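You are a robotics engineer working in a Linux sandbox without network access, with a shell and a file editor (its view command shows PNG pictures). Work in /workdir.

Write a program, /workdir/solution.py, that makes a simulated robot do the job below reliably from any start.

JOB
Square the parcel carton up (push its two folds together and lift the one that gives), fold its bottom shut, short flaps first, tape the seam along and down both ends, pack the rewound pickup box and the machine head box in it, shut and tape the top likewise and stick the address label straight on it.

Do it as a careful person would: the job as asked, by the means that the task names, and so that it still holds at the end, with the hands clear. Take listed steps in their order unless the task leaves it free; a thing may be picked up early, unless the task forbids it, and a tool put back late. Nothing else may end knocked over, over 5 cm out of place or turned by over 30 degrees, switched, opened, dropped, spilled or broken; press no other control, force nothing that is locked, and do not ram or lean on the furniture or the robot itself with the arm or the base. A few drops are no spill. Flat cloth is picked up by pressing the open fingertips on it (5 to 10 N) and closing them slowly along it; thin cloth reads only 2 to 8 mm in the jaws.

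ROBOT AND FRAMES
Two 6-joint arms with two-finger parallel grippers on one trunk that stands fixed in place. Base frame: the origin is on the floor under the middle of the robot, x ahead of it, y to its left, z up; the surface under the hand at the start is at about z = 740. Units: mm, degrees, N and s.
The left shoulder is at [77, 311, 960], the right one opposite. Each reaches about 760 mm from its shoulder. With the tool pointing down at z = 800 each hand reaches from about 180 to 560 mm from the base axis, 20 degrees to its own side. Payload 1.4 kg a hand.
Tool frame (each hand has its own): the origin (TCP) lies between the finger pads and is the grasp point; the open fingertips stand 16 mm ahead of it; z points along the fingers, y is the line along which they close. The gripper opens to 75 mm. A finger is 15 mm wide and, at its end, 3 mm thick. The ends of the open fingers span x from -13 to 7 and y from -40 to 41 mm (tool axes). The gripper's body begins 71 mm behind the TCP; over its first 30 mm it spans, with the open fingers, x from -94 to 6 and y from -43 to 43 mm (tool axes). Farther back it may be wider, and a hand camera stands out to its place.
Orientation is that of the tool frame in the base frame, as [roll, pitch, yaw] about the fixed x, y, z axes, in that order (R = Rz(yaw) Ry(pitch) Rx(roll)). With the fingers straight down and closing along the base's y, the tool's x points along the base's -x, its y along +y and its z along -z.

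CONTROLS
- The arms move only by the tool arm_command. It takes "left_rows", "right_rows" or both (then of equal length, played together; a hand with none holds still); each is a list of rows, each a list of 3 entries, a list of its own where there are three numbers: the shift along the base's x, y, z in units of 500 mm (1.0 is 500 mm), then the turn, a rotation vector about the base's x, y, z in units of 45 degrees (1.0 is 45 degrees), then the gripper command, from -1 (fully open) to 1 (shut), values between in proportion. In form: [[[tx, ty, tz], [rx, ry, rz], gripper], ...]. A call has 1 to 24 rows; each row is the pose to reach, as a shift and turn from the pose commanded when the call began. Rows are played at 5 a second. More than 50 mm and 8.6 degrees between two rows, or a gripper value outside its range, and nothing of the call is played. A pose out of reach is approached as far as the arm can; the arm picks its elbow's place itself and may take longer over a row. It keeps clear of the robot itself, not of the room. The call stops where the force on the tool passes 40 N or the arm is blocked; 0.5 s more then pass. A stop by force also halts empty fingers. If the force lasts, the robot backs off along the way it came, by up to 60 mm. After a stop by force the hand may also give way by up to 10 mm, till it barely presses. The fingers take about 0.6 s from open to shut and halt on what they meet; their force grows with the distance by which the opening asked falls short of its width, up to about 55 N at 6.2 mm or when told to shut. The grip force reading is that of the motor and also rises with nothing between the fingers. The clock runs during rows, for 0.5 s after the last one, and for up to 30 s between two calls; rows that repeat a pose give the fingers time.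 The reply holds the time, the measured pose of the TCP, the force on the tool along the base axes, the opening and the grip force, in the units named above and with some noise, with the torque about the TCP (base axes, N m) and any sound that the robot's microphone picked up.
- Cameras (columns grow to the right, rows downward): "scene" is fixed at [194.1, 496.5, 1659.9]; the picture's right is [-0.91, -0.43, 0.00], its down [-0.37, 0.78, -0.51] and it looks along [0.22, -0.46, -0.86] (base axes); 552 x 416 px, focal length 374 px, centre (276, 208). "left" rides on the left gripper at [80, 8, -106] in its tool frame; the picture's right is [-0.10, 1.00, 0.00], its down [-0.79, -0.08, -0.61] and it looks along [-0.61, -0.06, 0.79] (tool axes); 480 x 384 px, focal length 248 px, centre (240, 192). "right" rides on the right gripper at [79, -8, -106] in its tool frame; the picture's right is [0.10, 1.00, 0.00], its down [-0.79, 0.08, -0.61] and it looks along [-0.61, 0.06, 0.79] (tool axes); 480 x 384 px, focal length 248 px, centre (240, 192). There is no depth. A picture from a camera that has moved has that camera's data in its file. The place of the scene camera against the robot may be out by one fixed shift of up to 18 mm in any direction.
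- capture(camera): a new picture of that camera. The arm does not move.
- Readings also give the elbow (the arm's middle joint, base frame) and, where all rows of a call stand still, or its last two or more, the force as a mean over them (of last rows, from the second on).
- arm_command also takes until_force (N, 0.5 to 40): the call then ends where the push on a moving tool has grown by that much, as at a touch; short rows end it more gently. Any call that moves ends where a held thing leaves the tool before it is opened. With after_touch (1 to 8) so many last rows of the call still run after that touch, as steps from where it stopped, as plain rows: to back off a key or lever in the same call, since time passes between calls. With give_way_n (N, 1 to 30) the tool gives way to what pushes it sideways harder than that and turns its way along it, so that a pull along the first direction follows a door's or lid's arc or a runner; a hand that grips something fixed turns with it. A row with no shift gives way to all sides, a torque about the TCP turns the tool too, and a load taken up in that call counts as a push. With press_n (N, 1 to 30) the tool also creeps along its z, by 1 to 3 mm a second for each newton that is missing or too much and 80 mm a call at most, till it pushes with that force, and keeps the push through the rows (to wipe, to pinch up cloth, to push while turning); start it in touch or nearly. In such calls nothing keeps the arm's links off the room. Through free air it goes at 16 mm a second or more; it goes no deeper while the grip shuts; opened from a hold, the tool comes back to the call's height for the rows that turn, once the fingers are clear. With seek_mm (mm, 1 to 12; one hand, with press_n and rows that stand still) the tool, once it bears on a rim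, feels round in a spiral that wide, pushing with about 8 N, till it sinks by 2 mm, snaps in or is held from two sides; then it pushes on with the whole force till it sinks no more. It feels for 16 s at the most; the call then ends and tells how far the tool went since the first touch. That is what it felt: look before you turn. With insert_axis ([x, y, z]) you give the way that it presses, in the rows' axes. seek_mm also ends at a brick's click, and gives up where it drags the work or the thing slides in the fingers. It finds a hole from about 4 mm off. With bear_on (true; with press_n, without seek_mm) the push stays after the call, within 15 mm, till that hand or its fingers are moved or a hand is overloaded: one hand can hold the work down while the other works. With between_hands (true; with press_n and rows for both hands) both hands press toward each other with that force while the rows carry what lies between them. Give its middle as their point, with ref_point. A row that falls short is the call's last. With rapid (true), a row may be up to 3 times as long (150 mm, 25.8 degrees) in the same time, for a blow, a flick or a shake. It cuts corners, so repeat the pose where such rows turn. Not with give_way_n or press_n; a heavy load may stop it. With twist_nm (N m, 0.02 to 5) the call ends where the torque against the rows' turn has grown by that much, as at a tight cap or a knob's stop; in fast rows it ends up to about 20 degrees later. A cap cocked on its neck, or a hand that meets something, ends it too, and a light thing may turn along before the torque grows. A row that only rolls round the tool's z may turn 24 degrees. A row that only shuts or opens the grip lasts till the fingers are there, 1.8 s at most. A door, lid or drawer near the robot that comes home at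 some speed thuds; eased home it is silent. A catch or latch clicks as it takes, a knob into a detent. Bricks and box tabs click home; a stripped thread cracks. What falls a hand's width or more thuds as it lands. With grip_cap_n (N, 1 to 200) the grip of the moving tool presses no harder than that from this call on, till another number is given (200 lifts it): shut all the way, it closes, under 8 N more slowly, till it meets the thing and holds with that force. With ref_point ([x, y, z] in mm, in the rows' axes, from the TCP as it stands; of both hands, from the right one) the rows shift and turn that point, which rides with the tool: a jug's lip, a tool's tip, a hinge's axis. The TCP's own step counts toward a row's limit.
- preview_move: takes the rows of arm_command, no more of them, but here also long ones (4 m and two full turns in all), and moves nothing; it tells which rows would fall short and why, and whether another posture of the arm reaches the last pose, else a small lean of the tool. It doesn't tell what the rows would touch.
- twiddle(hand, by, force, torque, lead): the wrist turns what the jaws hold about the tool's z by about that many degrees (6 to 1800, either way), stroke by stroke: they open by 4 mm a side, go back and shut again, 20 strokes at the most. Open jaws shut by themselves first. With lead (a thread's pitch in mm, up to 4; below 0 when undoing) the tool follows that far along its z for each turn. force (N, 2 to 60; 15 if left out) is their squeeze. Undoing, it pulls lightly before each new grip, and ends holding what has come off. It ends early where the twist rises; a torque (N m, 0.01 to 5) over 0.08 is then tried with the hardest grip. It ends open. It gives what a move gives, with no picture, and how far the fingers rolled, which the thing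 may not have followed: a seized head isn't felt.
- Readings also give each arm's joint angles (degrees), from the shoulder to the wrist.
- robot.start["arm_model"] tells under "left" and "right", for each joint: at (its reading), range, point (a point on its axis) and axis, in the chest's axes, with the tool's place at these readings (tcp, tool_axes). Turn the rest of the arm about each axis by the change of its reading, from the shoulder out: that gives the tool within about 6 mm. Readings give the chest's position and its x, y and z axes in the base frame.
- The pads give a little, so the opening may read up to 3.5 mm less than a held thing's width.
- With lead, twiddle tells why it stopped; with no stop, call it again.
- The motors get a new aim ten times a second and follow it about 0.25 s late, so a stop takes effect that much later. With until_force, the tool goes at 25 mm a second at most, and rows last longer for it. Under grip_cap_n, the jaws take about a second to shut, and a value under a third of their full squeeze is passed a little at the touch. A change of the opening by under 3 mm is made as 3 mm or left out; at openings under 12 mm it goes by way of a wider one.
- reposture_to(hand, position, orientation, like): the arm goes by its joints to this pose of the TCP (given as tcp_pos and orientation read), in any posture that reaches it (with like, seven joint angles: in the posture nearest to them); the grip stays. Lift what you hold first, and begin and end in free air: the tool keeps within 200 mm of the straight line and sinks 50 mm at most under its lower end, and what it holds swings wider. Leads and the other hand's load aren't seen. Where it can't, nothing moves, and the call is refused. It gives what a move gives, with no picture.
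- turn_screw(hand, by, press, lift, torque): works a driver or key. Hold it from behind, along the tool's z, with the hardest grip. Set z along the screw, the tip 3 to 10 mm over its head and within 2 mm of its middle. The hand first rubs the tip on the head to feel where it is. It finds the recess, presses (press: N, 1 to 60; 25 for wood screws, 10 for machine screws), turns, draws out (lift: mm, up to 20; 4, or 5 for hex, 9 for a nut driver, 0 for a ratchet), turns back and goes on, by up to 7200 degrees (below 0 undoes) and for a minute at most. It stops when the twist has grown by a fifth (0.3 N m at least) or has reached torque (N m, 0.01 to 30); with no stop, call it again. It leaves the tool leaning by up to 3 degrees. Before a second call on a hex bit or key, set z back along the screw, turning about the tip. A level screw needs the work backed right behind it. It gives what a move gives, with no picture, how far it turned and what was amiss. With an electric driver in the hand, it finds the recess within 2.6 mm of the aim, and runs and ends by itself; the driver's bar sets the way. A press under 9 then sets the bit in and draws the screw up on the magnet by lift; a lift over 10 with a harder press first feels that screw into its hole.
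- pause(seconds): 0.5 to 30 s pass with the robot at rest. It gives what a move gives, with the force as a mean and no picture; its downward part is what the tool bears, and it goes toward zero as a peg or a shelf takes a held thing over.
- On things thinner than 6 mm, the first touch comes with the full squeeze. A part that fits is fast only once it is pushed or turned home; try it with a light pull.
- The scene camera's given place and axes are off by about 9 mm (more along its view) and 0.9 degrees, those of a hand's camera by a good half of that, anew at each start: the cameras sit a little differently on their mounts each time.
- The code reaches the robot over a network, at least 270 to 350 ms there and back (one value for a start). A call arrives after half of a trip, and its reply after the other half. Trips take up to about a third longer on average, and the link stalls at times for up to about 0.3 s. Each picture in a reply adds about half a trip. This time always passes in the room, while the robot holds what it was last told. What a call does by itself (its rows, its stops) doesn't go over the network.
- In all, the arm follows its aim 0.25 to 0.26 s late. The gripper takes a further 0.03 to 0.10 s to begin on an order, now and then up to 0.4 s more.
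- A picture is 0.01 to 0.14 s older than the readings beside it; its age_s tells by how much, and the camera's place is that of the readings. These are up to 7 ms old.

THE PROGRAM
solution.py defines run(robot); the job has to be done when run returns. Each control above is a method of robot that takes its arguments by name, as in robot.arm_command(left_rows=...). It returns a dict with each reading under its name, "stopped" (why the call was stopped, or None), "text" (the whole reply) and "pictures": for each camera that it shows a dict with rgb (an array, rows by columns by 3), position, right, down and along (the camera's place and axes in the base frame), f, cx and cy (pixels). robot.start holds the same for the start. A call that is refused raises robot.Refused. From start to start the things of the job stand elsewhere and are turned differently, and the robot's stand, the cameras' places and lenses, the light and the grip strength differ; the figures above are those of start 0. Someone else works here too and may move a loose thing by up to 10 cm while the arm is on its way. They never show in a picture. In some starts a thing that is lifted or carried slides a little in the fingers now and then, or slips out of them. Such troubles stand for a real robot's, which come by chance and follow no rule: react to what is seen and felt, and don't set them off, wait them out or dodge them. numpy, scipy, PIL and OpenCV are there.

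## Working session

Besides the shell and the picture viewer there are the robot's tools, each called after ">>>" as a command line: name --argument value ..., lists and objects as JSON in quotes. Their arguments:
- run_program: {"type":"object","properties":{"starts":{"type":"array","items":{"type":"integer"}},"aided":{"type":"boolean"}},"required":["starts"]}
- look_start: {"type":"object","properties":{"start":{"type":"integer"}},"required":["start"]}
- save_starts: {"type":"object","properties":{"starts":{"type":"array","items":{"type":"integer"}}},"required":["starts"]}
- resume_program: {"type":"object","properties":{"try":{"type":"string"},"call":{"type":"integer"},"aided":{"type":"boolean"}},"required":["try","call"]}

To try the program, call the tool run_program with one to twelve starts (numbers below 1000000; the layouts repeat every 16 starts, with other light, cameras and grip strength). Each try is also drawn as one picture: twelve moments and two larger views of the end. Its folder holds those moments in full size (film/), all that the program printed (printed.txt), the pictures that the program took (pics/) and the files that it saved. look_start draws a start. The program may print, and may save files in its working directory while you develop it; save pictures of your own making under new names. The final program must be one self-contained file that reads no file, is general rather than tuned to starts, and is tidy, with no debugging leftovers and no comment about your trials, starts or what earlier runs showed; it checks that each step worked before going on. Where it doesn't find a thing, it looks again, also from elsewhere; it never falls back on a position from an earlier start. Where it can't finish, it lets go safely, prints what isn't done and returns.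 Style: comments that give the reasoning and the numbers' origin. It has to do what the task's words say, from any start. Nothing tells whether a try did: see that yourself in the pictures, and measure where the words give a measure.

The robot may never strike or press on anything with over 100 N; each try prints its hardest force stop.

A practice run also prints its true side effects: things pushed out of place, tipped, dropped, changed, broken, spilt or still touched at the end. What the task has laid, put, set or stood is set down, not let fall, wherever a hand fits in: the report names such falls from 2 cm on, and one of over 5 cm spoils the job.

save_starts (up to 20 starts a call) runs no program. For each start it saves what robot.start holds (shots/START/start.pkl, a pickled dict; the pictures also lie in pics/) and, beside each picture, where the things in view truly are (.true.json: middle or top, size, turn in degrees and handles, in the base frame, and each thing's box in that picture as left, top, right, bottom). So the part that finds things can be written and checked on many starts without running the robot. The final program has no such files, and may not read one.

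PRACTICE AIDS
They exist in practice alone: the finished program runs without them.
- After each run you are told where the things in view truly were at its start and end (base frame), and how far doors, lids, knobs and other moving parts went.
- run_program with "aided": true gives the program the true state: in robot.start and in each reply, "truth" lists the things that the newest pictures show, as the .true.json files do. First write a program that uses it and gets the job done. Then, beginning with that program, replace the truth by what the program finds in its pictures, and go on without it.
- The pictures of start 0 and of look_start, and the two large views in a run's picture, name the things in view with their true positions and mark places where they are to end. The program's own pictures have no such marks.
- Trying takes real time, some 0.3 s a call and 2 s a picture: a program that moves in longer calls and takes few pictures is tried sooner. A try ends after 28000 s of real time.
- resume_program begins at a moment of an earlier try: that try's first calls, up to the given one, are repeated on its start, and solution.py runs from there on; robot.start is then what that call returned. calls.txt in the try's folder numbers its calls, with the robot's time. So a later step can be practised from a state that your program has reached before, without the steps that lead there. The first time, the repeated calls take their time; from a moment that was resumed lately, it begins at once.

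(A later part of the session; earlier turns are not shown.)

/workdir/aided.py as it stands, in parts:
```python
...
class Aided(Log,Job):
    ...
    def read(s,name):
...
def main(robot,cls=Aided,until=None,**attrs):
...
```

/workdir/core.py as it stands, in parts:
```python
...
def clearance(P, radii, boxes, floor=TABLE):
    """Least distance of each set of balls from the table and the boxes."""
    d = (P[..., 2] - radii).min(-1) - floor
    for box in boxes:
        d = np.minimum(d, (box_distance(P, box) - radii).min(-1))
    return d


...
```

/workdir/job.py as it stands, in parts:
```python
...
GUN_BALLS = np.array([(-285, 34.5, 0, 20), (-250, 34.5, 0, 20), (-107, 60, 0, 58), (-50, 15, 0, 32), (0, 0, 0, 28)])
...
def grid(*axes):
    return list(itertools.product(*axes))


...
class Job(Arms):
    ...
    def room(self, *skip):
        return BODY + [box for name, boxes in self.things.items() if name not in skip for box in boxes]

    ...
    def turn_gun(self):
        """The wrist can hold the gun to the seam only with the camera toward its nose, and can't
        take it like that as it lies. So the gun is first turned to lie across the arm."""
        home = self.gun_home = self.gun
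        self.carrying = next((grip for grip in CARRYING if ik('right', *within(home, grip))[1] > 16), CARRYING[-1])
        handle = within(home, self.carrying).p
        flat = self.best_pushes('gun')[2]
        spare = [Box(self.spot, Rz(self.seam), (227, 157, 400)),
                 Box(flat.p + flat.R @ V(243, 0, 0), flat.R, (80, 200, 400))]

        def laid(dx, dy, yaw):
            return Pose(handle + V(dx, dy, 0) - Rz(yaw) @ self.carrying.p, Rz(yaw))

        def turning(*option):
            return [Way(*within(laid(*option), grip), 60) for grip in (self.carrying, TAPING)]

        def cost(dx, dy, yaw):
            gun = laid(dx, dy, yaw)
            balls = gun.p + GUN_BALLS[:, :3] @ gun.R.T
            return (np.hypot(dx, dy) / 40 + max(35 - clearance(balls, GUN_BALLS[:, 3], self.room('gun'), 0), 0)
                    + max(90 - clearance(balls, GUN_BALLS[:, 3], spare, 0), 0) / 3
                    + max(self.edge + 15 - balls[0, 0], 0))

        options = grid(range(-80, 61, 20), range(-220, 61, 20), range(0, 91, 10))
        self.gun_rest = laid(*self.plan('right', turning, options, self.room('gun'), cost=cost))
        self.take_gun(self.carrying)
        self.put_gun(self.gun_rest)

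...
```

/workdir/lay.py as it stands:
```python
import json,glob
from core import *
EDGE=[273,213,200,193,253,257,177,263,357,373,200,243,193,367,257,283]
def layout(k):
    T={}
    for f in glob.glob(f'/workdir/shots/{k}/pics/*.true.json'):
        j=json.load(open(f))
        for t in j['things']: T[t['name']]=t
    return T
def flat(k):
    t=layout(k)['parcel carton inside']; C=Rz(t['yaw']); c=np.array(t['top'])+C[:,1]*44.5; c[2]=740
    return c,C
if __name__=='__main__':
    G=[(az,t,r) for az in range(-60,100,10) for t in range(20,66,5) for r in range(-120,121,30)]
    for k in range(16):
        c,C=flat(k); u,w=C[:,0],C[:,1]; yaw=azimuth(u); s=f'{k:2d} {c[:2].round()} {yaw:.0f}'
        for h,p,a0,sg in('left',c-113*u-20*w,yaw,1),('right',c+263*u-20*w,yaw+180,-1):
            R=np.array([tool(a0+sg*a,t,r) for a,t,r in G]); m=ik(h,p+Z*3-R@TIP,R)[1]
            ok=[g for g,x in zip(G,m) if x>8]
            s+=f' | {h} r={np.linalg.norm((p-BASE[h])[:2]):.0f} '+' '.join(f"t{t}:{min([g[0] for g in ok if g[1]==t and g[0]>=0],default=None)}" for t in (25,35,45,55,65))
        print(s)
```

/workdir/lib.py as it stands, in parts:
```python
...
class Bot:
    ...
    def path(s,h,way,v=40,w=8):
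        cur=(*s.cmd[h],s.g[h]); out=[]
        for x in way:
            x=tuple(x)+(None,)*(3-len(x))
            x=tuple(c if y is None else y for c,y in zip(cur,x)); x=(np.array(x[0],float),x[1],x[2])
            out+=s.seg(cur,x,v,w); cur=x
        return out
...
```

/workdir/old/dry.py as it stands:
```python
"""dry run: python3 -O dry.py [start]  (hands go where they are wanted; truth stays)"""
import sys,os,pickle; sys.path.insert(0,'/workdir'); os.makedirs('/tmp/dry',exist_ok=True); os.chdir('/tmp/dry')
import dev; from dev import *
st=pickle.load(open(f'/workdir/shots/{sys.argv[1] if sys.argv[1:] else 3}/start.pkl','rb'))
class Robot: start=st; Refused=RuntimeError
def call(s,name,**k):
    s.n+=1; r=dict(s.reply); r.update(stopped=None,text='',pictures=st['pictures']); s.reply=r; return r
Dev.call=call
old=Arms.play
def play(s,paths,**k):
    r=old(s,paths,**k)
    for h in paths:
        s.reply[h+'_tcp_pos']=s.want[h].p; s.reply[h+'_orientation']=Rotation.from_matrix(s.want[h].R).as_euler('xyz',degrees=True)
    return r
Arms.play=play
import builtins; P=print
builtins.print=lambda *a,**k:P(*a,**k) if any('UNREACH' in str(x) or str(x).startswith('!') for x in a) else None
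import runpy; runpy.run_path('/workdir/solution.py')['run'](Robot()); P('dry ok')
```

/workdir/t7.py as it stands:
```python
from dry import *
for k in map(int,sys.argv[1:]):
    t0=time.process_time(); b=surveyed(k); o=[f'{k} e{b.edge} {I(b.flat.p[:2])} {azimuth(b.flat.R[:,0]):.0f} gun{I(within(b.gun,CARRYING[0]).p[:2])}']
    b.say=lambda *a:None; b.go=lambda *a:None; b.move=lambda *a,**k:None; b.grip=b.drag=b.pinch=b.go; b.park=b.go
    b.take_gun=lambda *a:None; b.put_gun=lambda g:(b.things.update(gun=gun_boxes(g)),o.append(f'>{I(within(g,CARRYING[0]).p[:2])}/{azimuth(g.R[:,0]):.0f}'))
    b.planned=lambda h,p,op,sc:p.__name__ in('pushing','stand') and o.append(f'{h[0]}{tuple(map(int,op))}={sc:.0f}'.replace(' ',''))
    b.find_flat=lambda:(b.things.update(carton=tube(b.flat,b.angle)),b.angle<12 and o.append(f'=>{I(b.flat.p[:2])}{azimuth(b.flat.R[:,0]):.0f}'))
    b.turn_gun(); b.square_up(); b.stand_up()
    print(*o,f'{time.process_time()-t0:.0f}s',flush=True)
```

```bash
cd /workdir; python3 - <<'E'
s=open('/workdir/job.py').read()
s=s.replace('''max(35 - clearance(balls, GUN_BALLS[:, 3], self.room('gun'), 0), 0)
                    + max(90 - clearance(balls, GUN_BALLS[:, 3], spare, 0), 0) / 3''','''max(20 - clearance(balls, GUN_BALLS[:, 3], self.room('gun'), 0), 0) * 2
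                    + max(70 - clearance(balls, GUN_BALLS[:, 3], spare, 0), 0) / 2''')
s=s.replace("options = grid(range(-80, 61, 20), range(-220, 61, 20), range(0, 91, 10))","options = grid(range(-100, 61, 20), range(-220, 61, 20), range(-20, 91, 10))")
open('/workdir/job.py','w').write(s)
E
(python3 t7.py 12 0 1 2 3 4 5 6 > /tmp/a &  python3 t7.py 7 8 9 10 11 13 14 15 >/tmp/b; wait; cat /tmp/a /tmp/b)
```

```text
12 e193 [388 -240] -90 gun[358 -647] >[278 -747]/10 r(24,0)=22 =>[383 -314]-92 l(24,0,-15)=11 r(12,-6,-30)=16 r(0,-15,-1,44,0)=17 8s
0 e273 [520 -142] -108 gun[458 -546] >[358 -686]/30 r(32,0)=28 =>[493 -247]-105 r(32,0)=44 =>[421 -228]-105 l(24,-6,-30)=26 r(20,-6,-30)=21 r(0,0,-1,32,8)=25 8s
1 e213 [400 -219] -83 gun[371 -670] >[311 -730]/10 r(16,180)=23 =>[405 -293]-85 l(24,0,0)=21 r(12,0,-30)=17 r(0,-15,-1,44,0)=16 8s
2 e200 [431 -222] -125 gun[320 -571] >[340 -631]/20 r(8,0)=46 =>[399 -199]-125 r(16,0)=22 =>[378 -232]-124 l(24,-18,-15)=20 r(32,0,0)=36 r(0,0,-1,44,8)=24 13s
3 e193 [375 -42] -99 gun[363 -440] >[303 -560]/30 r(24,180)=23 =>[410 -61]-105 l(24,0,15)=24 r(16,0,0)=21 r(0,0,-1,32,8)=20 8s
4 e253 [458 -96] -78 gun[369 -428] >[269 -408]/90 r(16,0)=24 =>[473 -169]-78 l(24,0,0)=24 r(16,-12,-30)=28 r(0,-15,-1,32,8)=25 8s
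5 e257 [462 -134] -86 gun[445 -616] >[385 -676]/20 r(8,0)=33 =>[472 -207]-84 r(32,0)=12 =>[414 -182]-101 l(24,0,-15)=22 r(32,0,-15)=23 r(0,-15,-1,32,8)=24 10s
6 e177 [381 -53] -95 gun[432 -444] >[332 -564]/30 r(24,180)=24 =>[418 -69]-101 l(24,0,15)=24 r(16,0,-30)=21 r(0,0,-1,32,8)=22 8s
7 e263 [463 -60] -76 gun[414 -416] >[334 -576]/50 l(24,0,0)=25 r(24,-12,0)=23 r(0,0,-1,20,8)=23 2s
8 e357 [553 -251] -112 gun[517 -609] >[437 -689]/20 r(40,0)=28 =>[516 -236]-112 r(40,0)=20 =>[442 -233]-100 r(8,180)=29 =>[482 -241]-100 l(24,-18,-15)=21 r(12,0,-30)=22 r(0,-15,-1,20,8)=23 10s
9 e373 [550 -177] -94 gun[508 -546] >[448 -646]/30 r(40,0)=18 =>[510 -174]-94 l(32,0,-30)=10 r(16,-12,-30)=22 r(25,-15,-1,20,8)=24 8s
10 e200 [404 -72] -86 gun[305 -534] >[285 -634]/10 r(32,0)=23 =>[405 -146]-88 l(24,6,15)=20 r(32,0,-15)=22 r(0,0,-1,44,8)=24 8s
11 e243 [462 -127] -110 gun[387 -539] >[307 -679]/40 r(40,0)=28 =>[436 -198]-110 l(28,-18,15)=23 r(32,-18,-30)=21 r(0,0,-1,20,8)=24 11s
13 e367 [492 -21] -90 gun[490 -470] >[430 -630]/40 r(40,0)=14 =>[492 -131]-90 l(24,0,0)=13 r(12,0,-15)=19 r(0,-15,-1,20,8)=20 9s
14 e257 [409 -158] -106 gun[407 -546] >[447 -626]/20 r(40,0)=28 =>[388 -230]-106 l(24,0,-30)=13 r(32,0,0)=38 r(0,0,-1,44,8)=25 10s
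15 e283 [468 -90] -68 gun[475 -480] >[415 -580]/40 r(40,0)=21 =>[423 -84]-80 l(24,0,-30)=32 r(12,0,0)=22 r(0,0,-1,44,8)=23 7s
```

```bash
cd /workdir; cat > solution.py <<'E'
import sys,os; sys.path.insert(0,'/workdir')
from aided import *
def run(robot): main(robot,quick=True)
E
```

```text
(no output)
```

>>> run_program --starts '[0,1,2,4,5,7,8,9,10,12,13,14]' --aided true

```text
start 0: the program ran to its end; ended at 28 s after 17 calls; force stops 0; side effects: none; picture: runs/089_start0/film.png
truly, at the start (base frame, mm): rewound pickup box middle [609.0, 105.0, 772.0], turned -174.0 degrees; parcel carton inside top [478.0, -128.0, 818.0], turned -108.0 degrees; machine head box middle [600.0, 195.0, 769.0], turned -174.0 degrees; address label middle [450.0, 135.0, 827.0], turned 96.0 degrees; parcel carton back bottom flap middle [390.0, -257.0, 751.0], turned to 0.0 degrees (shut 90.0, open 0.0); parcel carton front bottom flap middle [436.0, -114.0, 742.0], turned to 0.0 degrees (shut 90.0, open 0.0); parcel carton left bottom flap middle [450.0, -82.0, 748.0], turned to 0.0 degrees (shut 90.0, open 0.0); parcel carton back wall middle [474.0, -284.0, 751.0], turned to 178.0 degrees (shut 90.0, open 0.0); parcel carton left wall middle [531.0, -108.0, 748.0], turned to 2.0 degrees (shut 90.0, open 0.0); label feeder middle [424.0, 132.0, 789.0], turned 96.0 degrees; parcel carton back top flap middle [559.0, -311.0, 751.0], turned to 0.0 degrees (shut 90.0, open 0.0); parcel carton front top flap middle [605.0, -169.0, 742.0], turned to 0.0 degrees (shut 90.0, open 0.0); parcel carton left top flap middle [612.0, -134.0, 748.0], turned to 0.0 degrees (shut 90.0, open 0.0); olive work board middle [517.0, 141.0, 746.0], turned 96.0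 degrees
truly, at the end (base frame, mm): rewound pickup box middle [609.0, 105.0, 772.0], turned -174.0 degrees; parcel carton inside top [478.0, -128.0, 818.0], turned -108.0 degrees; machine head box middle [600.0, 195.0, 769.0], turned -174.0 degrees; address label middle [450.0, 135.0, 827.0], turned 96.0 degrees; red tape gun middle [468.0, -605.0, 769.0], turned -18.0 degrees; polishing cloth middle [547.0, -780.0, 758.0], its own corners [[480.0, -716.0, 741.0], [452.0, -796.0, 763.0], [602.0, -776.0, 741.0], [571.0, -674.0, 741.0]], 25% lying open; parcel carton right top flap middle [544.0, -343.0, 744.0], turned to -0.0 degrees (shut 90.0, open 0.0); parcel carton right wall middle [463.0, -318.0, 744.0], turned to 2.0 degrees (shut 90.0, open 0.0); parcel carton back top flap middle [559.0, -311.0, 751.0], turned to 0.0 degrees (shut 90.0, open 0.0); parcel carton back wall middle [474.0, -284.0, 751.0], turned to 178.0 degrees (shut 90.0, open 0.0); parcel carton back bottom flap middle [390.0, -257.0, 751.0], turned to 0.0 degrees (shut 90.0, open 0.0); folded red t-shirt middle [529.0, -1039.0, 749.0], turned -91.0 degrees; folded red t-shirt middle [512.0, -1044.0, 769.0], turned -89.0 degrees
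truly, parts that move: parcel carton back bottom flap turns from 90 (shut) to 0 (open) degrees: 0 at the start, 0 to 0 on the way, 0 at the end; parcel carton front bottom flap turns from 90 (shut) to 0 (open) degrees: 0 at the start, 0 to 0 on the way, 0 at the end; parcel carton left bottom flap turns from 90 (shut) to 0 (open) degrees: 0 at the start, 0 to 0 on the way, 0 at the end; parcel carton back wall turns from 90 (shut) to 0 (open) degrees: 178 at the start, 178 to 178 on the way, 178 at the end; parcel carton left wall turns from 90 (shut) to 0 (open) degrees: 2 at the start, 2 to 2 on the way, 2 at the end; parcel carton back top flap turns from 90 (shut) to 0 (open) degrees: 0 at the start, 0 to 0 on the way, 0 at the end; parcel carton front top flap turns from 90 (shut) to 0 (open) degrees: 0 at the start, 0 to 0 on the way, 0 at the end; parcel carton left top flap turns from 90 (shut) to 0 (open) degrees: 0 at the start, 0 to 0 on the way, 0 at the end
failed in turn gun

start 1: the program ran to its end; ended at 430 s after 234 calls; force stops 0; side effects: parcel back bottom is still touched; parcel right bottom is still touched; picture: runs/089_start1/film.png
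truly, at the start (base frame, mm): rewound pickup box middle [526.0, 109.0, 772.0], turned -144.0 degrees; parcel carton inside top [356.0, -224.0, 818.0], turned -83.0 degrees; machine head box middle [473.0, 182.0, 769.0], turned -144.0 degrees; address label middle [374.0, 55.0, 827.0], turned 126.0 degrees; parcel carton left bottom flap middle [311.0, -195.0, 748.0], turned to 0.0 degrees (shut 90.0, open 0.0); parcel carton left wall middle [395.0, -184.0, 748.0], turned to 2.0 degrees (shut 90.0, open 0.0); parcel carton front bottom flap middle [312.0, -230.0, 742.0], turned to 0.0 degrees (shut 90.0, open 0.0); parcel carton left top flap middle [480.0, -173.0, 748.0], turned to 0.0 degrees (shut 90.0, open 0.0); parcel carton front top flap middle [488.0, -207.0, 742.0], turned to 0.0 degrees (shut 90.0, open 0.0); parcel carton back bottom flap middle [331.0, -379.0, 751.0], turned to 0.0 degrees (shut 90.0, open 0.0); parcel carton back wall middle [419.0, -367.0, 751.0], turned to 178.0 degrees (shut 90.0, open 0.0); label feeder middle [353.0, 40.0, 789.0], turned 126.0 degrees; parcel carton back top flap middle [507.0, -356.0, 751.0], turned to 0.0 degrees (shut 90.0, open 0.0); olive work board middle [428.0, 94.0, 746.0], turned 126.0 degrees; carton leaflet middle [738.0, -289.0, 873.0], turned -91.0 degrees
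truly, at the end (base frame, mm): parcel carton middle [314.0, -239.0, 825.0], turned -77.0 degrees; rewound pickup box middle [526.0, 109.0, 772.0], turned -144.0 degrees; parcel carton inside top [329.0, -246.0, 912.0], turned -77.0 degrees; machine head box middle [473.0, 182.0, 769.0], turned -144.0 degrees; address label middle [374.0, 55.0, 827.0], turned 126.0 degrees; parcel carton right bottom flap middle [341.0, -361.0, 916.0], turned to 58.8 degrees (shut 90.0, open 0.0); parcel carton back wall middle [416.0, -293.0, 926.0], turned to 114.6 degrees (shut 90.0, open 0.0); parcel carton front bottom flap middle [243.0, -260.0, 872.0], turned to -14.2 degrees (shut 90.0, open 0.0); parcel carton right wall middle [389.0, -374.0, 861.0], turned to 65.4 degrees (shut 90.0, open 0.0); parcel carton back bottom flap middle [389.0, -307.0, 994.0], turned to -67.8 degrees (shut 90.0, open 0.0); parcel carton left bottom flap middle [282.0, -196.0, 929.0], turned to 34.4 degrees (shut 90.0, open 0.0); parcel carton left wall middle [342.0, -157.0, 890.0], turned to 65.4 degrees (shut 90.0, open 0.0); parcel carton back top flap middle [482.0, -271.0, 871.0], turned to 0.8 degrees (shut 90.0, open 0.0); parcel carton front top flap middle [384.0, -217.0, 774.0], turned to 7.2 degrees (shut 90.0, open 0.0); parcel carton right top flap middle [452.0, -351.0, 810.0], turned to 3.9 degrees (shut 90.0, open 0.0); parcel carton left top flap middle [405.0, -136.0, 837.0], turned to -0.5 degrees (shut 90.0, open 0.0)
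truly, parts that move: parcel carton left bottom flap turns from 90 (shut) to 0 (open) degrees: 0 at the start, 0 to 76.5 on the way, 34.4 at the end; parcel carton left wall turns from 90 (shut) to 0 (open) degrees: 2 at the start, 2 to 135 on the way, 65.4 at the end; parcel carton front bottom flap turns from 90 (shut) to 0 (open) degrees: 0 at the start, -14.2 to 2.7 on the way, -14.2 at the end; parcel carton left top flap turns from 90 (shut) to 0 (open) degrees: 0 at the start, -0.5 to 2.4 on the way, -0.5 at the end; parcel carton front top flap turns from 90 (shut) to 0 (open) degrees: 0 at the start, -6.5 to 11.2 on the way, 7.2 at the end; parcel carton back bottom flap turns from 90 (shut) to 0 (open) degrees: 0 at the start, -67.8 to 12.7 on the way, -67.8 at the end; parcel carton back wall turns from 90 (shut) to 0 (open) degrees: 178 at the start, 45 to 178 on the way, 114.6 at the end; parcel carton back top flap turns from 90 (shut) to 0 (open) degrees: 0 at the start, -2.3 to 7.2 on the way, 0.8 at the end
failed in shut1

start 2: the program ran to its end; ended at 912 s after 523 calls; force stops 0; side effects: none; picture: runs/089_start2/film.png
truly, at the start (base frame, mm): rewound pickup box middle [447.0, 72.0, 772.0], turned 86.0 degrees; parcel carton inside top [395.0, -196.0, 818.0], turned -125.0 degrees; machine head box middle [537.0, 66.0, 769.0], turned 86.0 degrees; address label middle [502.0, 223.0, 827.0], turned -4.0 degrees; parcel carton front bottom flap middle [359.0, -170.0, 742.0], turned to 0.0 degrees (shut 90.0, open 0.0); parcel carton left bottom flap middle [382.0, -144.0, 748.0], turned to 0.0 degrees (shut 90.0, open 0.0); parcel carton back bottom flap middle [273.0, -294.0, 751.0], turned to 0.0 degrees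 (shut 90.0, open 0.0); parcel carton left wall middle [451.0, -192.0, 748.0], turned to 2.0 degrees (shut 90.0, open 0.0); parcel carton back wall middle [346.0, -344.0, 751.0], turned to 178.0 degrees (shut 90.0, open 0.0); label feeder middle [504.0, 249.0, 789.0], turned -4.0 degrees; parcel carton left top flap middle [521.0, -241.0, 748.0], turned to 0.0 degrees (shut 90.0, open 0.0); parcel carton front top flap middle [504.0, -272.0, 742.0], turned to 0.0 degrees (shut 90.0, open 0.0); parcel carton back top flap middle [419.0, -395.0, 751.0], turned to 0.0 degrees (shut 90.0, open 0.0); olive work board middle [498.0, 157.0, 746.0], turned -4.0 degrees
truly, at the end (base frame, mm): parcel carton middle [427.0, -107.0, 902.0], turned -78.0 degrees; rewound pickup box middle [455.0, 79.0, 772.0], turned 91.0 degrees; machine head box middle [537.0, 66.0, 769.0], turned 86.0 degrees; address label middle [502.0, 224.0, 827.0], turned -4.0 degrees; parcel carton front top flap middle [340.0, -125.0, 900.0], turned to 1.4 degrees (shut 90.0, open 0.0); parcel carton right top flap middle [367.0, -229.0, 818.0], turned to 1.4 degrees (shut 90.0, open 0.0); parcel carton left top flap middle [320.0, -10.0, 830.0], turned to -1.5 degrees (shut 90.0, open 0.0); parcel carton back top flap middle [340.0, -117.0, 749.0], turned to 2.6 degrees (shut 90.0, open 0.0); parcel carton right wall middle [450.0, -212.0, 819.0], turned to 90.1 degrees (shut 90.0, open 0.0); parcel carton front bottom flap middle [476.0, -94.0, 864.0], turned to 90.0 degrees (shut 90.0, open 0.0); parcel carton left wall middle [403.0, 7.0, 831.0], turned to 90.1 degrees (shut 90.0, open 0.0); parcel carton back wall middle [427.0, -98.0, 748.0], turned to 89.9 degrees (shut 90.0, open 0.0); label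 feeder middle [504.0, 250.0, 789.0], turned -4.0 degrees; olive work board middle [498.0, 157.0, 746.0], turned -4.0 degrees
truly, parts that move: parcel carton front bottom flap turns from 90 (shut) to 0 (open) degrees: 0 at the start, -1.5 to 90.3 on the way, 90 at the end; parcel carton left bottom flap turns from 90 (shut) to 0 (open) degrees: 0 at the start, -1.2 to 129.6 on the way, 89.7 at the end; parcel carton back bottom flap turns from 90 (shut) to 0 (open) degrees: 0 at the start, -35 to 90.3 on the way, 89.9 at the end; parcel carton left wall turns from 90 (shut) to 0 (open) degrees: 2 at the start, 2 to 135 on the way, 90.1 at the end; parcel carton back wall turns from 90 (shut) to 0 (open) degrees: 178 at the start, 45 to 178 on the way, 89.9 at the end; parcel carton left top flap turns from 90 (shut) to 0 (open) degrees: 0 at the start, -1.5 to 0.1 on the way, -1.5 at the end; parcel carton front top flap turns from 90 (shut) to 0 (open) degrees: 0 at the start, -4.8 to 10.8 on the way, 1.4 at the end; parcel carton back top flap turns from 90 (shut) to 0 (open) degrees: 0 at the start, -4.3 to 7.6 on the way, 2.6 at the end
failed in stand2

start 4: the program ran to its end; ended at 321 s after 174 calls; force stops 0; side effects: none; picture: runs/089_start4/film.png
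truly, at the start (base frame, mm): parcel carton middle [458.0, -96.0, 742.0], turned -78.0 degrees; rewound pickup box middle [414.0, 144.0, 772.0], turned 111.0 degrees; parcel carton inside top [414.0, -105.0, 818.0], turned -78.0 degrees; machine head box middle [498.0, 176.0, 769.0], turned 111.0 degrees; address label middle [401.0, 305.0, 827.0], turned 21.0 degrees; parcel carton left bottom flap middle [368.0, -79.0, 748.0], turned to 0.0 degrees (shut 90.0, open 0.0); parcel carton front bottom flap middle [371.0, -114.0, 742.0], turned to 0.0 degrees (shut 90.0, open 0.0); parcel carton left wall middle [451.0, -62.0, 748.0], turned to 2.0 degrees (shut 90.0, open 0.0); parcel carton back bottom flap middle [401.0, -261.0, 751.0], turned to 0.0 degrees (shut 90.0, open 0.0); label feeder middle [392.0, 329.0, 789.0], turned 21.0 degrees; olive work board middle [425.0, 242.0, 746.0], turned 21.0 degrees; parcel carton back wall middle [488.0, -243.0, 751.0], turned to 178.0 degrees (shut 90.0, open 0.0); parcel carton left top flap middle [534.0, -44.0, 748.0], turned to 0.0 degrees (shut 90.0, open 0.0); parcel carton front top flap middle [545.0, -78.0, 742.0], turned to 0.0 degrees (shut 90.0, open 0.0); parcel carton back top flap middle [575.0, -225.0, 751.0], turned to 0.0 degrees (shut 90.0, open 0.0); red tape gun middle [441.0, -420.0, 769.0], turned -7.0 degrees
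truly, at the end (base frame, mm): parcel carton middle [294.0, -162.0, 866.0], turned -46.0 degrees; rewound pickup box middle [412.0, 149.0, 772.0], turned 110.0 degrees; parcel carton inside top [349.0, -109.0, 911.0], turned -46.0 degrees; machine head box middle [498.0, 176.0, 769.0], turned 111.0 degrees; address label middle [401.0, 305.0, 827.0], turned 21.0 degrees; parcel carton back bottom flap middle [415.0, -77.0, 955.0], turned to 7.7 degrees (shut 90.0, open 0.0); parcel carton left bottom flap middle [280.0, -37.0, 951.0], turned to 0.2 degrees (shut 90.0, open 0.0); parcel carton back wall middle [419.0, -74.0, 866.0], turned to 98.6 degrees (shut 90.0, open 0.0); parcel carton left wall middle [279.0, -37.0, 866.0], turned to 81.4 degrees (shut 90.0, open 0.0); parcel carton front bottom flap middle [294.0, -162.0, 955.0], turned to 0.1 degrees (shut 90.0, open 0.0); parcel carton back top flap middle [419.0, -74.0, 778.0], turned to 0.5 degrees (shut 90.0, open 0.0); parcel carton left top flap middle [280.0, -37.0, 782.0], turned to 1.2 degrees (shut 90.0, open 0.0); parcel carton right bottom flap middle [433.0, -199.0, 951.0], turned to 0.1 degrees (shut 90.0, open 0.0); parcel carton right wall middle [433.0, -199.0, 866.0], turned to 81.4 degrees (shut 90.0, open 0.0); red tape gun middle [258.0, -339.0, 769.0], turned 89.0 degrees; parcel carton front top flap middle [294.0, -162.0, 778.0], turned to 1.7 degrees (shut 90.0, open 0.0)
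truly, parts that move: parcel carton left bottom flap turns from 90 (shut) to 0 (open) degrees: 0 at the start, 0 to 0.8 on the way, 0.2 at the end; parcel carton front bottom flap turns from 90 (shut) to 0 (open) degrees: 0 at the start, 0 to 0.1 on the way, 0.1 at the end; parcel carton left wall turns from 90 (shut) to 0 (open) degrees: 2 at the start, 2 to 135 on the way, 81.4 at the end; parcel carton back bottom flap turns from 90 (shut) to 0 (open) degrees: 0 at the start, -14.1 to 20.4 on the way, 7.7 at the end; parcel carton back wall turns from 90 (shut) to 0 (open) degrees: 178 at the start, 45 to 178 on the way, 98.6 at the end; parcel carton left top flap turns from 90 (shut) to 0 (open) degrees: 0 at the start, 0 to 1.7 on the way, 1.2 at the end; parcel carton front top flap turns from 90 (shut) to 0 (open) degrees: 0 at the start, 0 to 3.3 on the way, 1.7 at the end; parcel carton back top flap turns from 90 (shut) to 0 (open) degrees: 0 at the start, 0 to 6.2 on the way, 0.5 at the end
failed in flare1

start 5: the program ran to its end; ended at 488 s after 273 calls; force stops 0; side effects: parcel back bottom is still touched; parcel front bottom is still touched; picture: runs/089_start5/film.png
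truly, at the start (base frame, mm): rewound pickup box middle [504.0, 95.0, 772.0], turned 162.0 degrees; parcel carton inside top [418.0, -137.0, 818.0], turned -86.0 degrees; machine head box middle [531.0, 181.0, 769.0], turned 162.0 degrees; address label middle [370.0, 186.0, 827.0], turned 72.0 degrees; parcel carton left bottom flap middle [375.0, -105.0, 748.0], turned to 0.0 degrees (shut 90.0, open 0.0); parcel carton front bottom flap middle [374.0, -141.0, 742.0], turned to 0.0 degrees (shut 90.0, open 0.0); parcel carton back bottom flap middle [386.0, -290.0, 751.0], turned to 0.0 degrees (shut 90.0, open 0.0); parcel carton left wall middle [460.0, -99.0, 748.0], turned to 2.0 degrees (shut 90.0, open 0.0); parcel carton back wall middle [474.0, -283.0, 751.0], turned to 178.0 degrees (shut 90.0, open 0.0); parcel carton left top flap middle [545.0, -92.0, 748.0], turned to 0.0 degrees (shut 90.0, open 0.0); parcel carton front top flap middle [551.0, -127.0, 742.0], turned to 0.0 degrees (shut 90.0, open 0.0); parcel carton back top flap middle [563.0, -276.0, 751.0], turned to 0.0 degrees (shut 90.0, open 0.0); label feeder middle [345.0, 194.0, 789.0], turned 72.0 degrees; olive work board middle [434.0, 165.0, 746.0], turned 72.0 degrees
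truly, at the end (base frame, mm): parcel carton middle [298.0, -180.0, 866.0], turned -53.0 degrees; rewound pickup box middle [504.0, 95.0, 772.0], turned 162.0 degrees; parcel carton inside top [359.0, -133.0, 911.0], turned -53.0 degrees; machine head box middle [531.0, 181.0, 769.0], turned 162.0 degrees; address label middle [370.0, 186.0, 827.0], turned 72.0 degrees; parcel carton left bottom flap middle [315.0, -76.0, 914.0], turned to 89.1 degrees (shut 90.0, open 0.0); parcel carton front bottom flap middle [327.0, -157.0, 928.0], turned to 73.8 degrees (shut 90.0, open 0.0); parcel carton left wall middle [292.0, -45.0, 866.0], turned to 89.0 degrees (shut 90.0, open 0.0); parcel carton back bottom flap middle [392.0, -111.0, 922.0], turned to 82.2 degrees (shut 90.0, open 0.0); parcel carton back wall middle [422.0, -88.0, 866.0], turned to 91.0 degrees (shut 90.0, open 0.0); parcel carton right bottom flap middle [405.0, -192.0, 914.0], turned to 89.3 degrees (shut 90.0, open 0.0); parcel carton left top flap middle [292.0, -45.0, 782.0], turned to -0.0 degrees (shut 90.0, open 0.0); parcel carton right wall middle [428.0, -223.0, 866.0], turned to 89.0 degrees (shut 90.0, open 0.0); label feeder middle [345.0, 194.0, 789.0], turned 72.0 degrees; olive work board middle [434.0, 165.0, 746.0], turned 72.0 degrees
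truly, parts that move: parcel carton left bottom flap turns from 90 (shut) to 0 (open) degrees: 0 at the start, 0 to 132.6 on the way, 89.1 at the end; parcel carton front bottom flap turns from 90 (shut) to 0 (open) degrees: 0 at the start, -1.4 to 90.3 on the way, 73.8 at the end; parcel carton back bottom flap turns from 90 (shut) to 0 (open) degrees: 0 at the start, -26.3 to 90.3 on the way, 82.2 at the end; parcel carton left wall turns from 90 (shut) to 0 (open) degrees: 2 at the start, 2 to 135 on the way, 89 at the end; parcel carton back wall turns from 90 (shut) to 0 (open) degrees: 178 at the start, 45 to 178 on the way, 91 at the end; parcel carton left top flap turns from 90 (shut) to 0 (open) degrees: 0 at the start, 0 to 0 on the way, -0 at the end; parcel carton front top flap turns from 90 (shut) to 0 (open) degrees: 0 at the start, -2.7 to 1.6 on the way, -0.2 at the end; parcel carton back top flap turns from 90 (shut) to 0 (open) degrees: 0 at the start, -0.3 to 5.1 on the way, 2.3 at the end
failed in tape1

start 7: the program ran to its end; ended at 462 s after 251 calls; force stops 0; side effects: parcel back bottom is still touched; parcel front bottom is still touched; picture: runs/089_start7/film.png
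truly, at the start (base frame, mm): parcel carton middle [463.0, -60.0, 742.0], turned -76.0 degrees; rewound pickup box middle [531.0, 327.0, 772.0], turned -8.0 degrees; parcel carton inside top [420.0, -71.0, 818.0], turned -76.0 degrees; machine head box middle [519.0, 238.0, 769.0], turned -8.0 degrees; address label middle [679.0, 261.0, 827.0], turned -98.0 degrees; parcel carton left bottom flap middle [372.0, -47.0, 748.0], turned to 0.0 degrees (shut 90.0, open 0.0); parcel carton front bottom flap middle [377.0, -82.0, 742.0], turned to 0.0 degrees (shut 90.0, open 0.0); parcel carton left wall middle [455.0, -26.0, 748.0], turned to 2.0 degrees (shut 90.0, open 0.0); parcel carton back bottom flap middle [415.0, -227.0, 751.0], turned to 0.0 degrees (shut 90.0, open 0.0); parcel carton left top flap middle [537.0, -4.0, 748.0], turned to 0.0 degrees (shut 90.0, open 0.0); parcel carton back wall middle [501.0, -205.0, 751.0], turned to 178.0 degrees (shut 90.0, open 0.0); parcel carton front top flap middle [549.0, -37.0, 742.0], turned to 0.0 degrees (shut 90.0, open 0.0); parcel carton back top flap middle [587.0, -183.0, 751.0], turned to 0.0 degrees (shut 90.0, open 0.0)
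truly, at the end (base frame, mm): parcel carton middle [309.0, -187.0, 867.0], turned -54.0 degrees; rewound pickup box middle [531.0, 327.0, 772.0], turned -8.0 degrees; parcel carton inside top [371.0, -142.0, 912.0], turned -54.0 degrees; machine head box middle [519.0, 238.0, 769.0], turned -8.0 degrees; address label middle [679.0, 261.0, 827.0], turned -98.0 degrees; parcel carton left bottom flap middle [328.0, -81.0, 914.0], turned to 89.0 degrees (shut 90.0, open 0.0); parcel carton left wall middle [305.0, -51.0, 866.0], turned to 90.7 degrees (shut 90.0, open 0.0); parcel carton back bottom flap middle [402.0, -117.0, 927.0], turned to 76.6 degrees (shut 90.0, open 0.0); parcel carton front bottom flap middle [339.0, -165.0, 924.0], turned to 81.0 degrees (shut 90.0, open 0.0); parcel carton back wall middle [432.0, -96.0, 867.0], turned to 89.3 degrees (shut 90.0, open 0.0); parcel carton right bottom flap middle [413.0, -201.0, 915.0], turned to 89.2 degrees (shut 90.0, open 0.0); parcel carton front top flap middle [310.0, -187.0, 779.0], turned to 1.8 degrees (shut 90.0, open 0.0)
truly, parts that move: parcel carton left bottom flap turns from 90 (shut) to 0 (open) degrees: 0 at the start, 0 to 133.1 on the way, 89 at the end; parcel carton front bottom flap turns from 90 (shut) to 0 (open) degrees: 0 at the start, -5.3 to 90.3 on the way, 81 at the end; parcel carton left wall turns from 90 (shut) to 0 (open) degrees: 2 at the start, 2 to 135 on the way, 90.7 at the end; parcel carton back bottom flap turns from 90 (shut) to 0 (open) degrees: 0 at the start, -16.7 to 90.3 on the way, 76.6 at the end; parcel carton left top flap turns from 90 (shut) to 0 (open) degrees: 0 at the start, 0 to 1.2 on the way, 1.1 at the end; parcel carton back wall turns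 from 90 (shut) to 0 (open) degrees: 178 at the start, 45 to 178 on the way, 89.3 at the end; parcel carton front top flap turns from 90 (shut) to 0 (open) degrees: 0 at the start, -5.8 to 10.3 on the way, 1.8 at the end; parcel carton back top flap turns from 90 (shut) to 0 (open) degrees: 0 at the start, -6.2 to 11.6 on the way, 1.4 at the end
failed in tape1

start 8: the program ran to its end; ended at 487 s after 263 calls; force stops 0; side effects: parcel left bottom is still touched; parcel back bottom is still touched; parcel right bottom is still touched; picture: runs/089_start8/film.png
truly, at the start (base frame, mm): rewound pickup box middle [594.0, 130.0, 772.0], turned 28.0 degrees; parcel carton inside top [512.0, -234.0, 818.0], turned -112.0 degrees; machine head box middle [635.0, 50.0, 769.0], turned 28.0 degrees; address label middle [752.0, 162.0, 827.0], turned -62.0 degrees; parcel carton front bottom flap middle [471.0, -217.0, 742.0], turned to 0.0 degrees (shut 90.0, open 0.0); parcel carton back bottom flap middle [415.0, -356.0, 751.0], turned to 0.0 degrees (shut 90.0, open 0.0); parcel carton left bottom flap middle [488.0, -186.0, 748.0], turned to 0.0 degrees (shut 90.0, open 0.0); parcel carton right bottom flap middle [405.0, -390.0, 744.0], turned to -0.0 degrees (shut 90.0, open 0.0); parcel carton back wall middle [497.0, -389.0, 751.0], turned to 178.0 degrees (shut 90.0, open 0.0); parcel carton left wall middle [567.0, -218.0, 748.0], turned to 2.0 degrees (shut 90.0, open 0.0); parcel carton right wall middle [484.0, -422.0, 744.0], turned to 2.0 degrees (shut 90.0, open 0.0); parcel carton left top flap middle [645.0, -250.0, 748.0], turned to 0.0 degrees (shut 90.0, open 0.0); parcel carton front top flap middle [636.0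, -284.0, 742.0], turned to 0.0 degrees (shut 90.0, open 0.0); parcel carton back top flap middle [580.0, -423.0, 751.0], turned to 0.0 degrees (shut 90.0, open 0.0); parcel carton right top flap middle [563.0, -454.0, 744.0], turned to -0.0 degrees (shut 90.0, open 0.0)
truly, at the end (base frame, mm): parcel carton middle [402.0, -170.0, 866.0], turned -45.0 degrees; rewound pickup box middle [594.0, 130.0, 772.0], turned 28.0 degrees; machine head box middle [635.0, 50.0, 769.0], turned 28.0 degrees; address label middle [752.0, 162.0, 827.0], turned -62.0 degrees; parcel carton left bottom flap middle [398.0, -56.0, 941.0], turned to 39.0 degrees (shut 90.0, open 0.0); parcel carton back bottom flap middle [520.0, -64.0, 951.0], turned to -4.2 degrees (shut 90.0, open 0.0); parcel carton front bottom flap middle [403.0, -169.0, 955.0], turned to -1.5 degrees (shut 90.0, open 0.0); parcel carton left wall middle [381.0, -39.0, 864.0], turned to 86.8 degrees (shut 90.0, open 0.0); parcel carton back wall middle [517.0, -68.0, 862.0], turned to 93.2 degrees (shut 90.0, open 0.0); parcel carton right bottom flap middle [523.0, -179.0, 941.0], turned to 37.9 degrees (shut 90.0, open 0.0); parcel carton right wall middle [538.0, -198.0, 864.0], turned to 86.8 degrees (shut 90.0, open 0.0); parcel carton back top flap middle [506.0, -78.0, 776.0], turned to 18.5 degrees (shut 90.0, open 0.0); parcel carton front top flap middle [399.0, -172.0, 778.0], turned to -1.7 degrees (shut 90.0, open 0.0); parcel carton right top flap middle [536.0, -200.0, 779.0], turned to 0.2 degrees (shut 90.0, open 0.0); olive work board middle [692.0, 131.0, 746.0], turned -62.0 degrees; label feeder middle [775.0, 174.0, 789.0], turned -62.0 degrees
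truly, parts that move: parcel carton front bottom flap turns from 90 (shut) to 0 (open) degrees: 0 at the start, -2.6 to 0.2 on the way, -1.5 at the end; parcel carton back bottom flap turns from 90 (shut) to 0 (open) degrees: 0 at the start, -11.5 to 18.5 on the way, -4.2 at the end; parcel carton left bottom flap turns from 90 (shut) to 0 (open) degrees: 0 at the start, 0 to 79 on the way, 39 at the end; parcel carton right bottom flap turns from 90 (shut) to 0 (open) degrees: -0 at the start, -0.5 to 66.2 on the way, 37.9 at the end; parcel carton back wall turns from 90 (shut) to 0 (open) degrees: 178 at the start, 45 to 178 on the way, 93.2 at the end; parcel carton left wall turns from 90 (shut) to 0 (open) degrees: 2 at the start, 2 to 135 on the way, 86.8 at the end; parcel carton right wall turns from 90 (shut) to 0 (open) degrees: 2 at the start, 2 to 135 on the way, 86.8 at the end; parcel carton left top flap turns from 90 (shut) to 0 (open) degrees: 0 at the start, 0 to 3.1 on the way, 1.2 at the end
failed in shut1

start 9: the program ran to its end; ended at 349 s after 198 calls; force stops 0; side effects: parcel left bottom is still touched; parcel back bottom is still touched; parcel right bottom is still touched; picture: runs/089_start9/film.png
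truly, at the start (base frame, mm): parcel carton middle [551.0, -177.0, 742.0], turned -94.0 degrees; rewound pickup box middle [479.0, 205.0, 772.0], turned -15.0 degrees; parcel carton inside top [506.0, -174.0, 818.0], turned -94.0 degrees; machine head box middle [455.0, 118.0, 769.0], turned -15.0 degrees; address label middle [617.0, 121.0, 827.0], turned -105.0 degrees; parcel carton left bottom flap middle [468.0, -136.0, 748.0], turned to 0.0 degrees (shut 90.0, open 0.0); parcel carton front bottom flap middle [462.0, -171.0, 742.0], turned to 0.0 degrees (shut 90.0, open 0.0); parcel carton back bottom flap middle [452.0, -320.0, 751.0], turned to 0.0 degrees (shut 90.0, open 0.0); parcel carton left wall middle [553.0, -141.0, 748.0], turned to 2.0 degrees (shut 90.0, open 0.0); parcel carton back wall middle [541.0, -326.0, 751.0], turned to 178.0 degrees (shut 90.0, open 0.0); parcel carton left top flap middle [638.0, -147.0, 748.0], turned to 0.0 degrees (shut 90.0, open 0.0); parcel carton front top flap middle [639.0, -182.0, 742.0], turned to 0.0 degrees (shut 90.0, open 0.0)
truly, at the end (base frame, mm): parcel carton middle [400.0, -154.0, 866.0], turned -46.0 degrees; rewound pickup box middle [479.0, 205.0, 772.0], turned -15.0 degrees; parcel carton inside top [456.0, -101.0, 911.0], turned -46.0 degrees; machine head box middle [454.0, 119.0, 769.0], turned -15.0 degrees; address label middle [617.0, 121.0, 827.0], turned -105.0 degrees; parcel carton left bottom flap middle [396.0, -39.0, 944.0], turned to 34.4 degrees (shut 90.0, open 0.0); parcel carton back bottom flap middle [519.0, -53.0, 955.0], turned to -3.0 degrees (shut 90.0, open 0.0); parcel carton front bottom flap middle [400.0, -155.0, 955.0], turned to -1.5 degrees (shut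 90.0, open 0.0); parcel carton left wall middle [382.0, -23.0, 866.0], turned to 86.9 degrees (shut 90.0, open 0.0); parcel carton back wall middle [517.0, -54.0, 866.0], turned to 93.1 degrees (shut 90.0, open 0.0); parcel carton right bottom flap middle [515.0, -161.0, 934.0], turned to 57.2 degrees (shut 90.0, open 0.0); parcel carton left top flap middle [382.0, -24.0, 781.0], turned to 1.2 degrees (shut 90.0, open 0.0); parcel carton right wall middle [536.0, -185.0, 866.0], turned to 86.9 degrees (shut 90.0, open 0.0); parcel carton back top flap middle [515.0, -57.0, 778.0], turned to 4.9 degrees (shut 90.0, open 0.0); parcel carton front top flap middle [399.0, -156.0, 778.0], turned to -3.2 degrees (shut 90.0, open 0.0); parcel carton right top flap middle [536.0, -185.0, 781.0], turned to -0.1 degrees (shut 90.0, open 0.0)
truly, parts that move: parcel carton left bottom flap turns from 90 (shut) to 0 (open) degrees: 0 at the start, 0 to 81.6 on the way, 34.4 at the end; parcel carton front bottom flap turns from 90 (shut) to 0 (open) degrees: 0 at the start, -1.6 to 0.5 on the way, -1.5 at the end; parcel carton back bottom flap turns from 90 (shut) to 0 (open) degrees: 0 at the start, -16.9 to 15.7 on the way, -3 at the end; parcel carton left wall turns from 90 (shut) to 0 (open) degrees: 2 at the start, 2 to 135 on the way, 86.9 at the end; parcel carton back wall turns from 90 (shut) to 0 (open) degrees: 178 at the start, 45 to 178 on the way, 93.1 at the end; parcel carton left top flap turns from 90 (shut) to 0 (open) degrees: 0 at the start, 0 to 1.8 on the way, 1.2 at the end; parcel carton front top flap turns from 90 (shut) to 0 (open) degrees: 0 at the start, -3.2 to 5.9 on the way, -3.2 at the end; parcel carton back top flap turns from 90 (shut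) to 0 (open) degrees: 0 at the start, -6 to 10.6 on the way, 4.9 at the end
failed in shut1

start 10: the program ran to its end; ended at 732 s after 384 calls; force stops 0; side effects: none; picture: runs/089_start10/film.png
truly, at the start (base frame, mm): rewound pickup box middle [610.0, 256.0, 772.0], turned -147.0 degrees; parcel carton inside top [360.0, -75.0, 818.0], turned -86.0 degrees; machine head box middle [561.0, 332.0, 769.0], turned -147.0 degrees; address label middle [456.0, 210.0, 827.0], turned 123.0 degrees; parcel carton left bottom flap middle [317.0, -43.0, 748.0], turned to 0.0 degrees (shut 90.0, open 0.0); parcel carton front bottom flap middle [316.0, -78.0, 742.0], turned to 0.0 degrees (shut 90.0, open 0.0); parcel carton back bottom flap middle [327.0, -228.0, 751.0], turned to 0.0 degrees (shut 90.0, open 0.0); parcel carton left wall middle [402.0, -36.0, 748.0], turned to 2.0 degrees (shut 90.0, open 0.0); parcel carton right bottom flap middle [334.0, -262.0, 744.0], turned to -0.0 degrees (shut 90.0, open 0.0); parcel carton back wall middle [416.0, -221.0, 751.0], turned to 178.0 degrees (shut 90.0, open 0.0); parcel carton right wall middle [419.0, -256.0, 744.0], turned to 2.0 degrees (shut 90.0, open 0.0); parcel carton left top flap middle [486.0, -30.0, 748.0], turned to 0.0 degrees (shut 90.0, open 0.0); parcel carton front top flap middle [493.0, -65.0, 742.0], turned to 0.0 degrees (shut 90.0, open 0.0); parcel carton back top flap middle [504.0, -214.0, 751.0], turned to 0.0 degrees (shut 90.0, open 0.0); parcel carton right top flap middle [503.0, -249.0, 744.0], turned to -0.0 degrees (shut 90.0, open 0.0); label feeder middle [434.0, 195.0, 789.0], turned 123.0 degrees
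truly, at the end (base frame, mm): parcel carton middle [404.0, -110.0, 895.0], turned -79.0 degrees; rewound pickup box middle [610.0, 256.0, 772.0], turned -147.0 degrees; machine head box middle [561.0, 332.0, 769.0], turned -147.0 degrees; address label middle [445.0, 212.0, 827.0], turned 112.0 degrees; parcel carton front top flap middle [316.0, -128.0, 895.0], turned to 0.7 degrees (shut 90.0, open 0.0); parcel carton right top flap middle [342.0, -236.0, 819.0], turned to 0.2 degrees (shut 90.0, open 0.0); parcel carton back top flap middle [316.0, -127.0, 743.0], turned to 1.3 degrees (shut 90.0, open 0.0); label feeder middle [421.0, 202.0, 789.0], turned 112.0 degrees; parcel carton right wall middle [426.0, -220.0, 818.0], turned to 90.1 degrees (shut 90.0, open 0.0); parcel carton left top flap middle [298.0, -17.0, 818.0], turned to 0.0 degrees (shut 90.0, open 0.0); parcel carton right bottom flap middle [464.0, -173.0, 819.0], turned to 89.7 degrees (shut 90.0, open 0.0); parcel carton front bottom flap middle [453.0, -100.0, 857.0], turned to 89.9 degrees (shut 90.0, open 0.0); parcel carton back wall middle [403.0, -110.0, 742.0], turned to 89.9 degrees (shut 90.0, open 0.0); parcel carton left wall middle [381.0, 0.0, 818.0], turned to 90.1 degrees (shut 90.0, open 0.0); olive work board middle [512.0, 246.0, 746.0], turned 123.0 degrees; parcel carton back bottom flap middle [453.0, -100.0, 780.0], turned to 90.0 degrees (shut 90.0, open 0.0)
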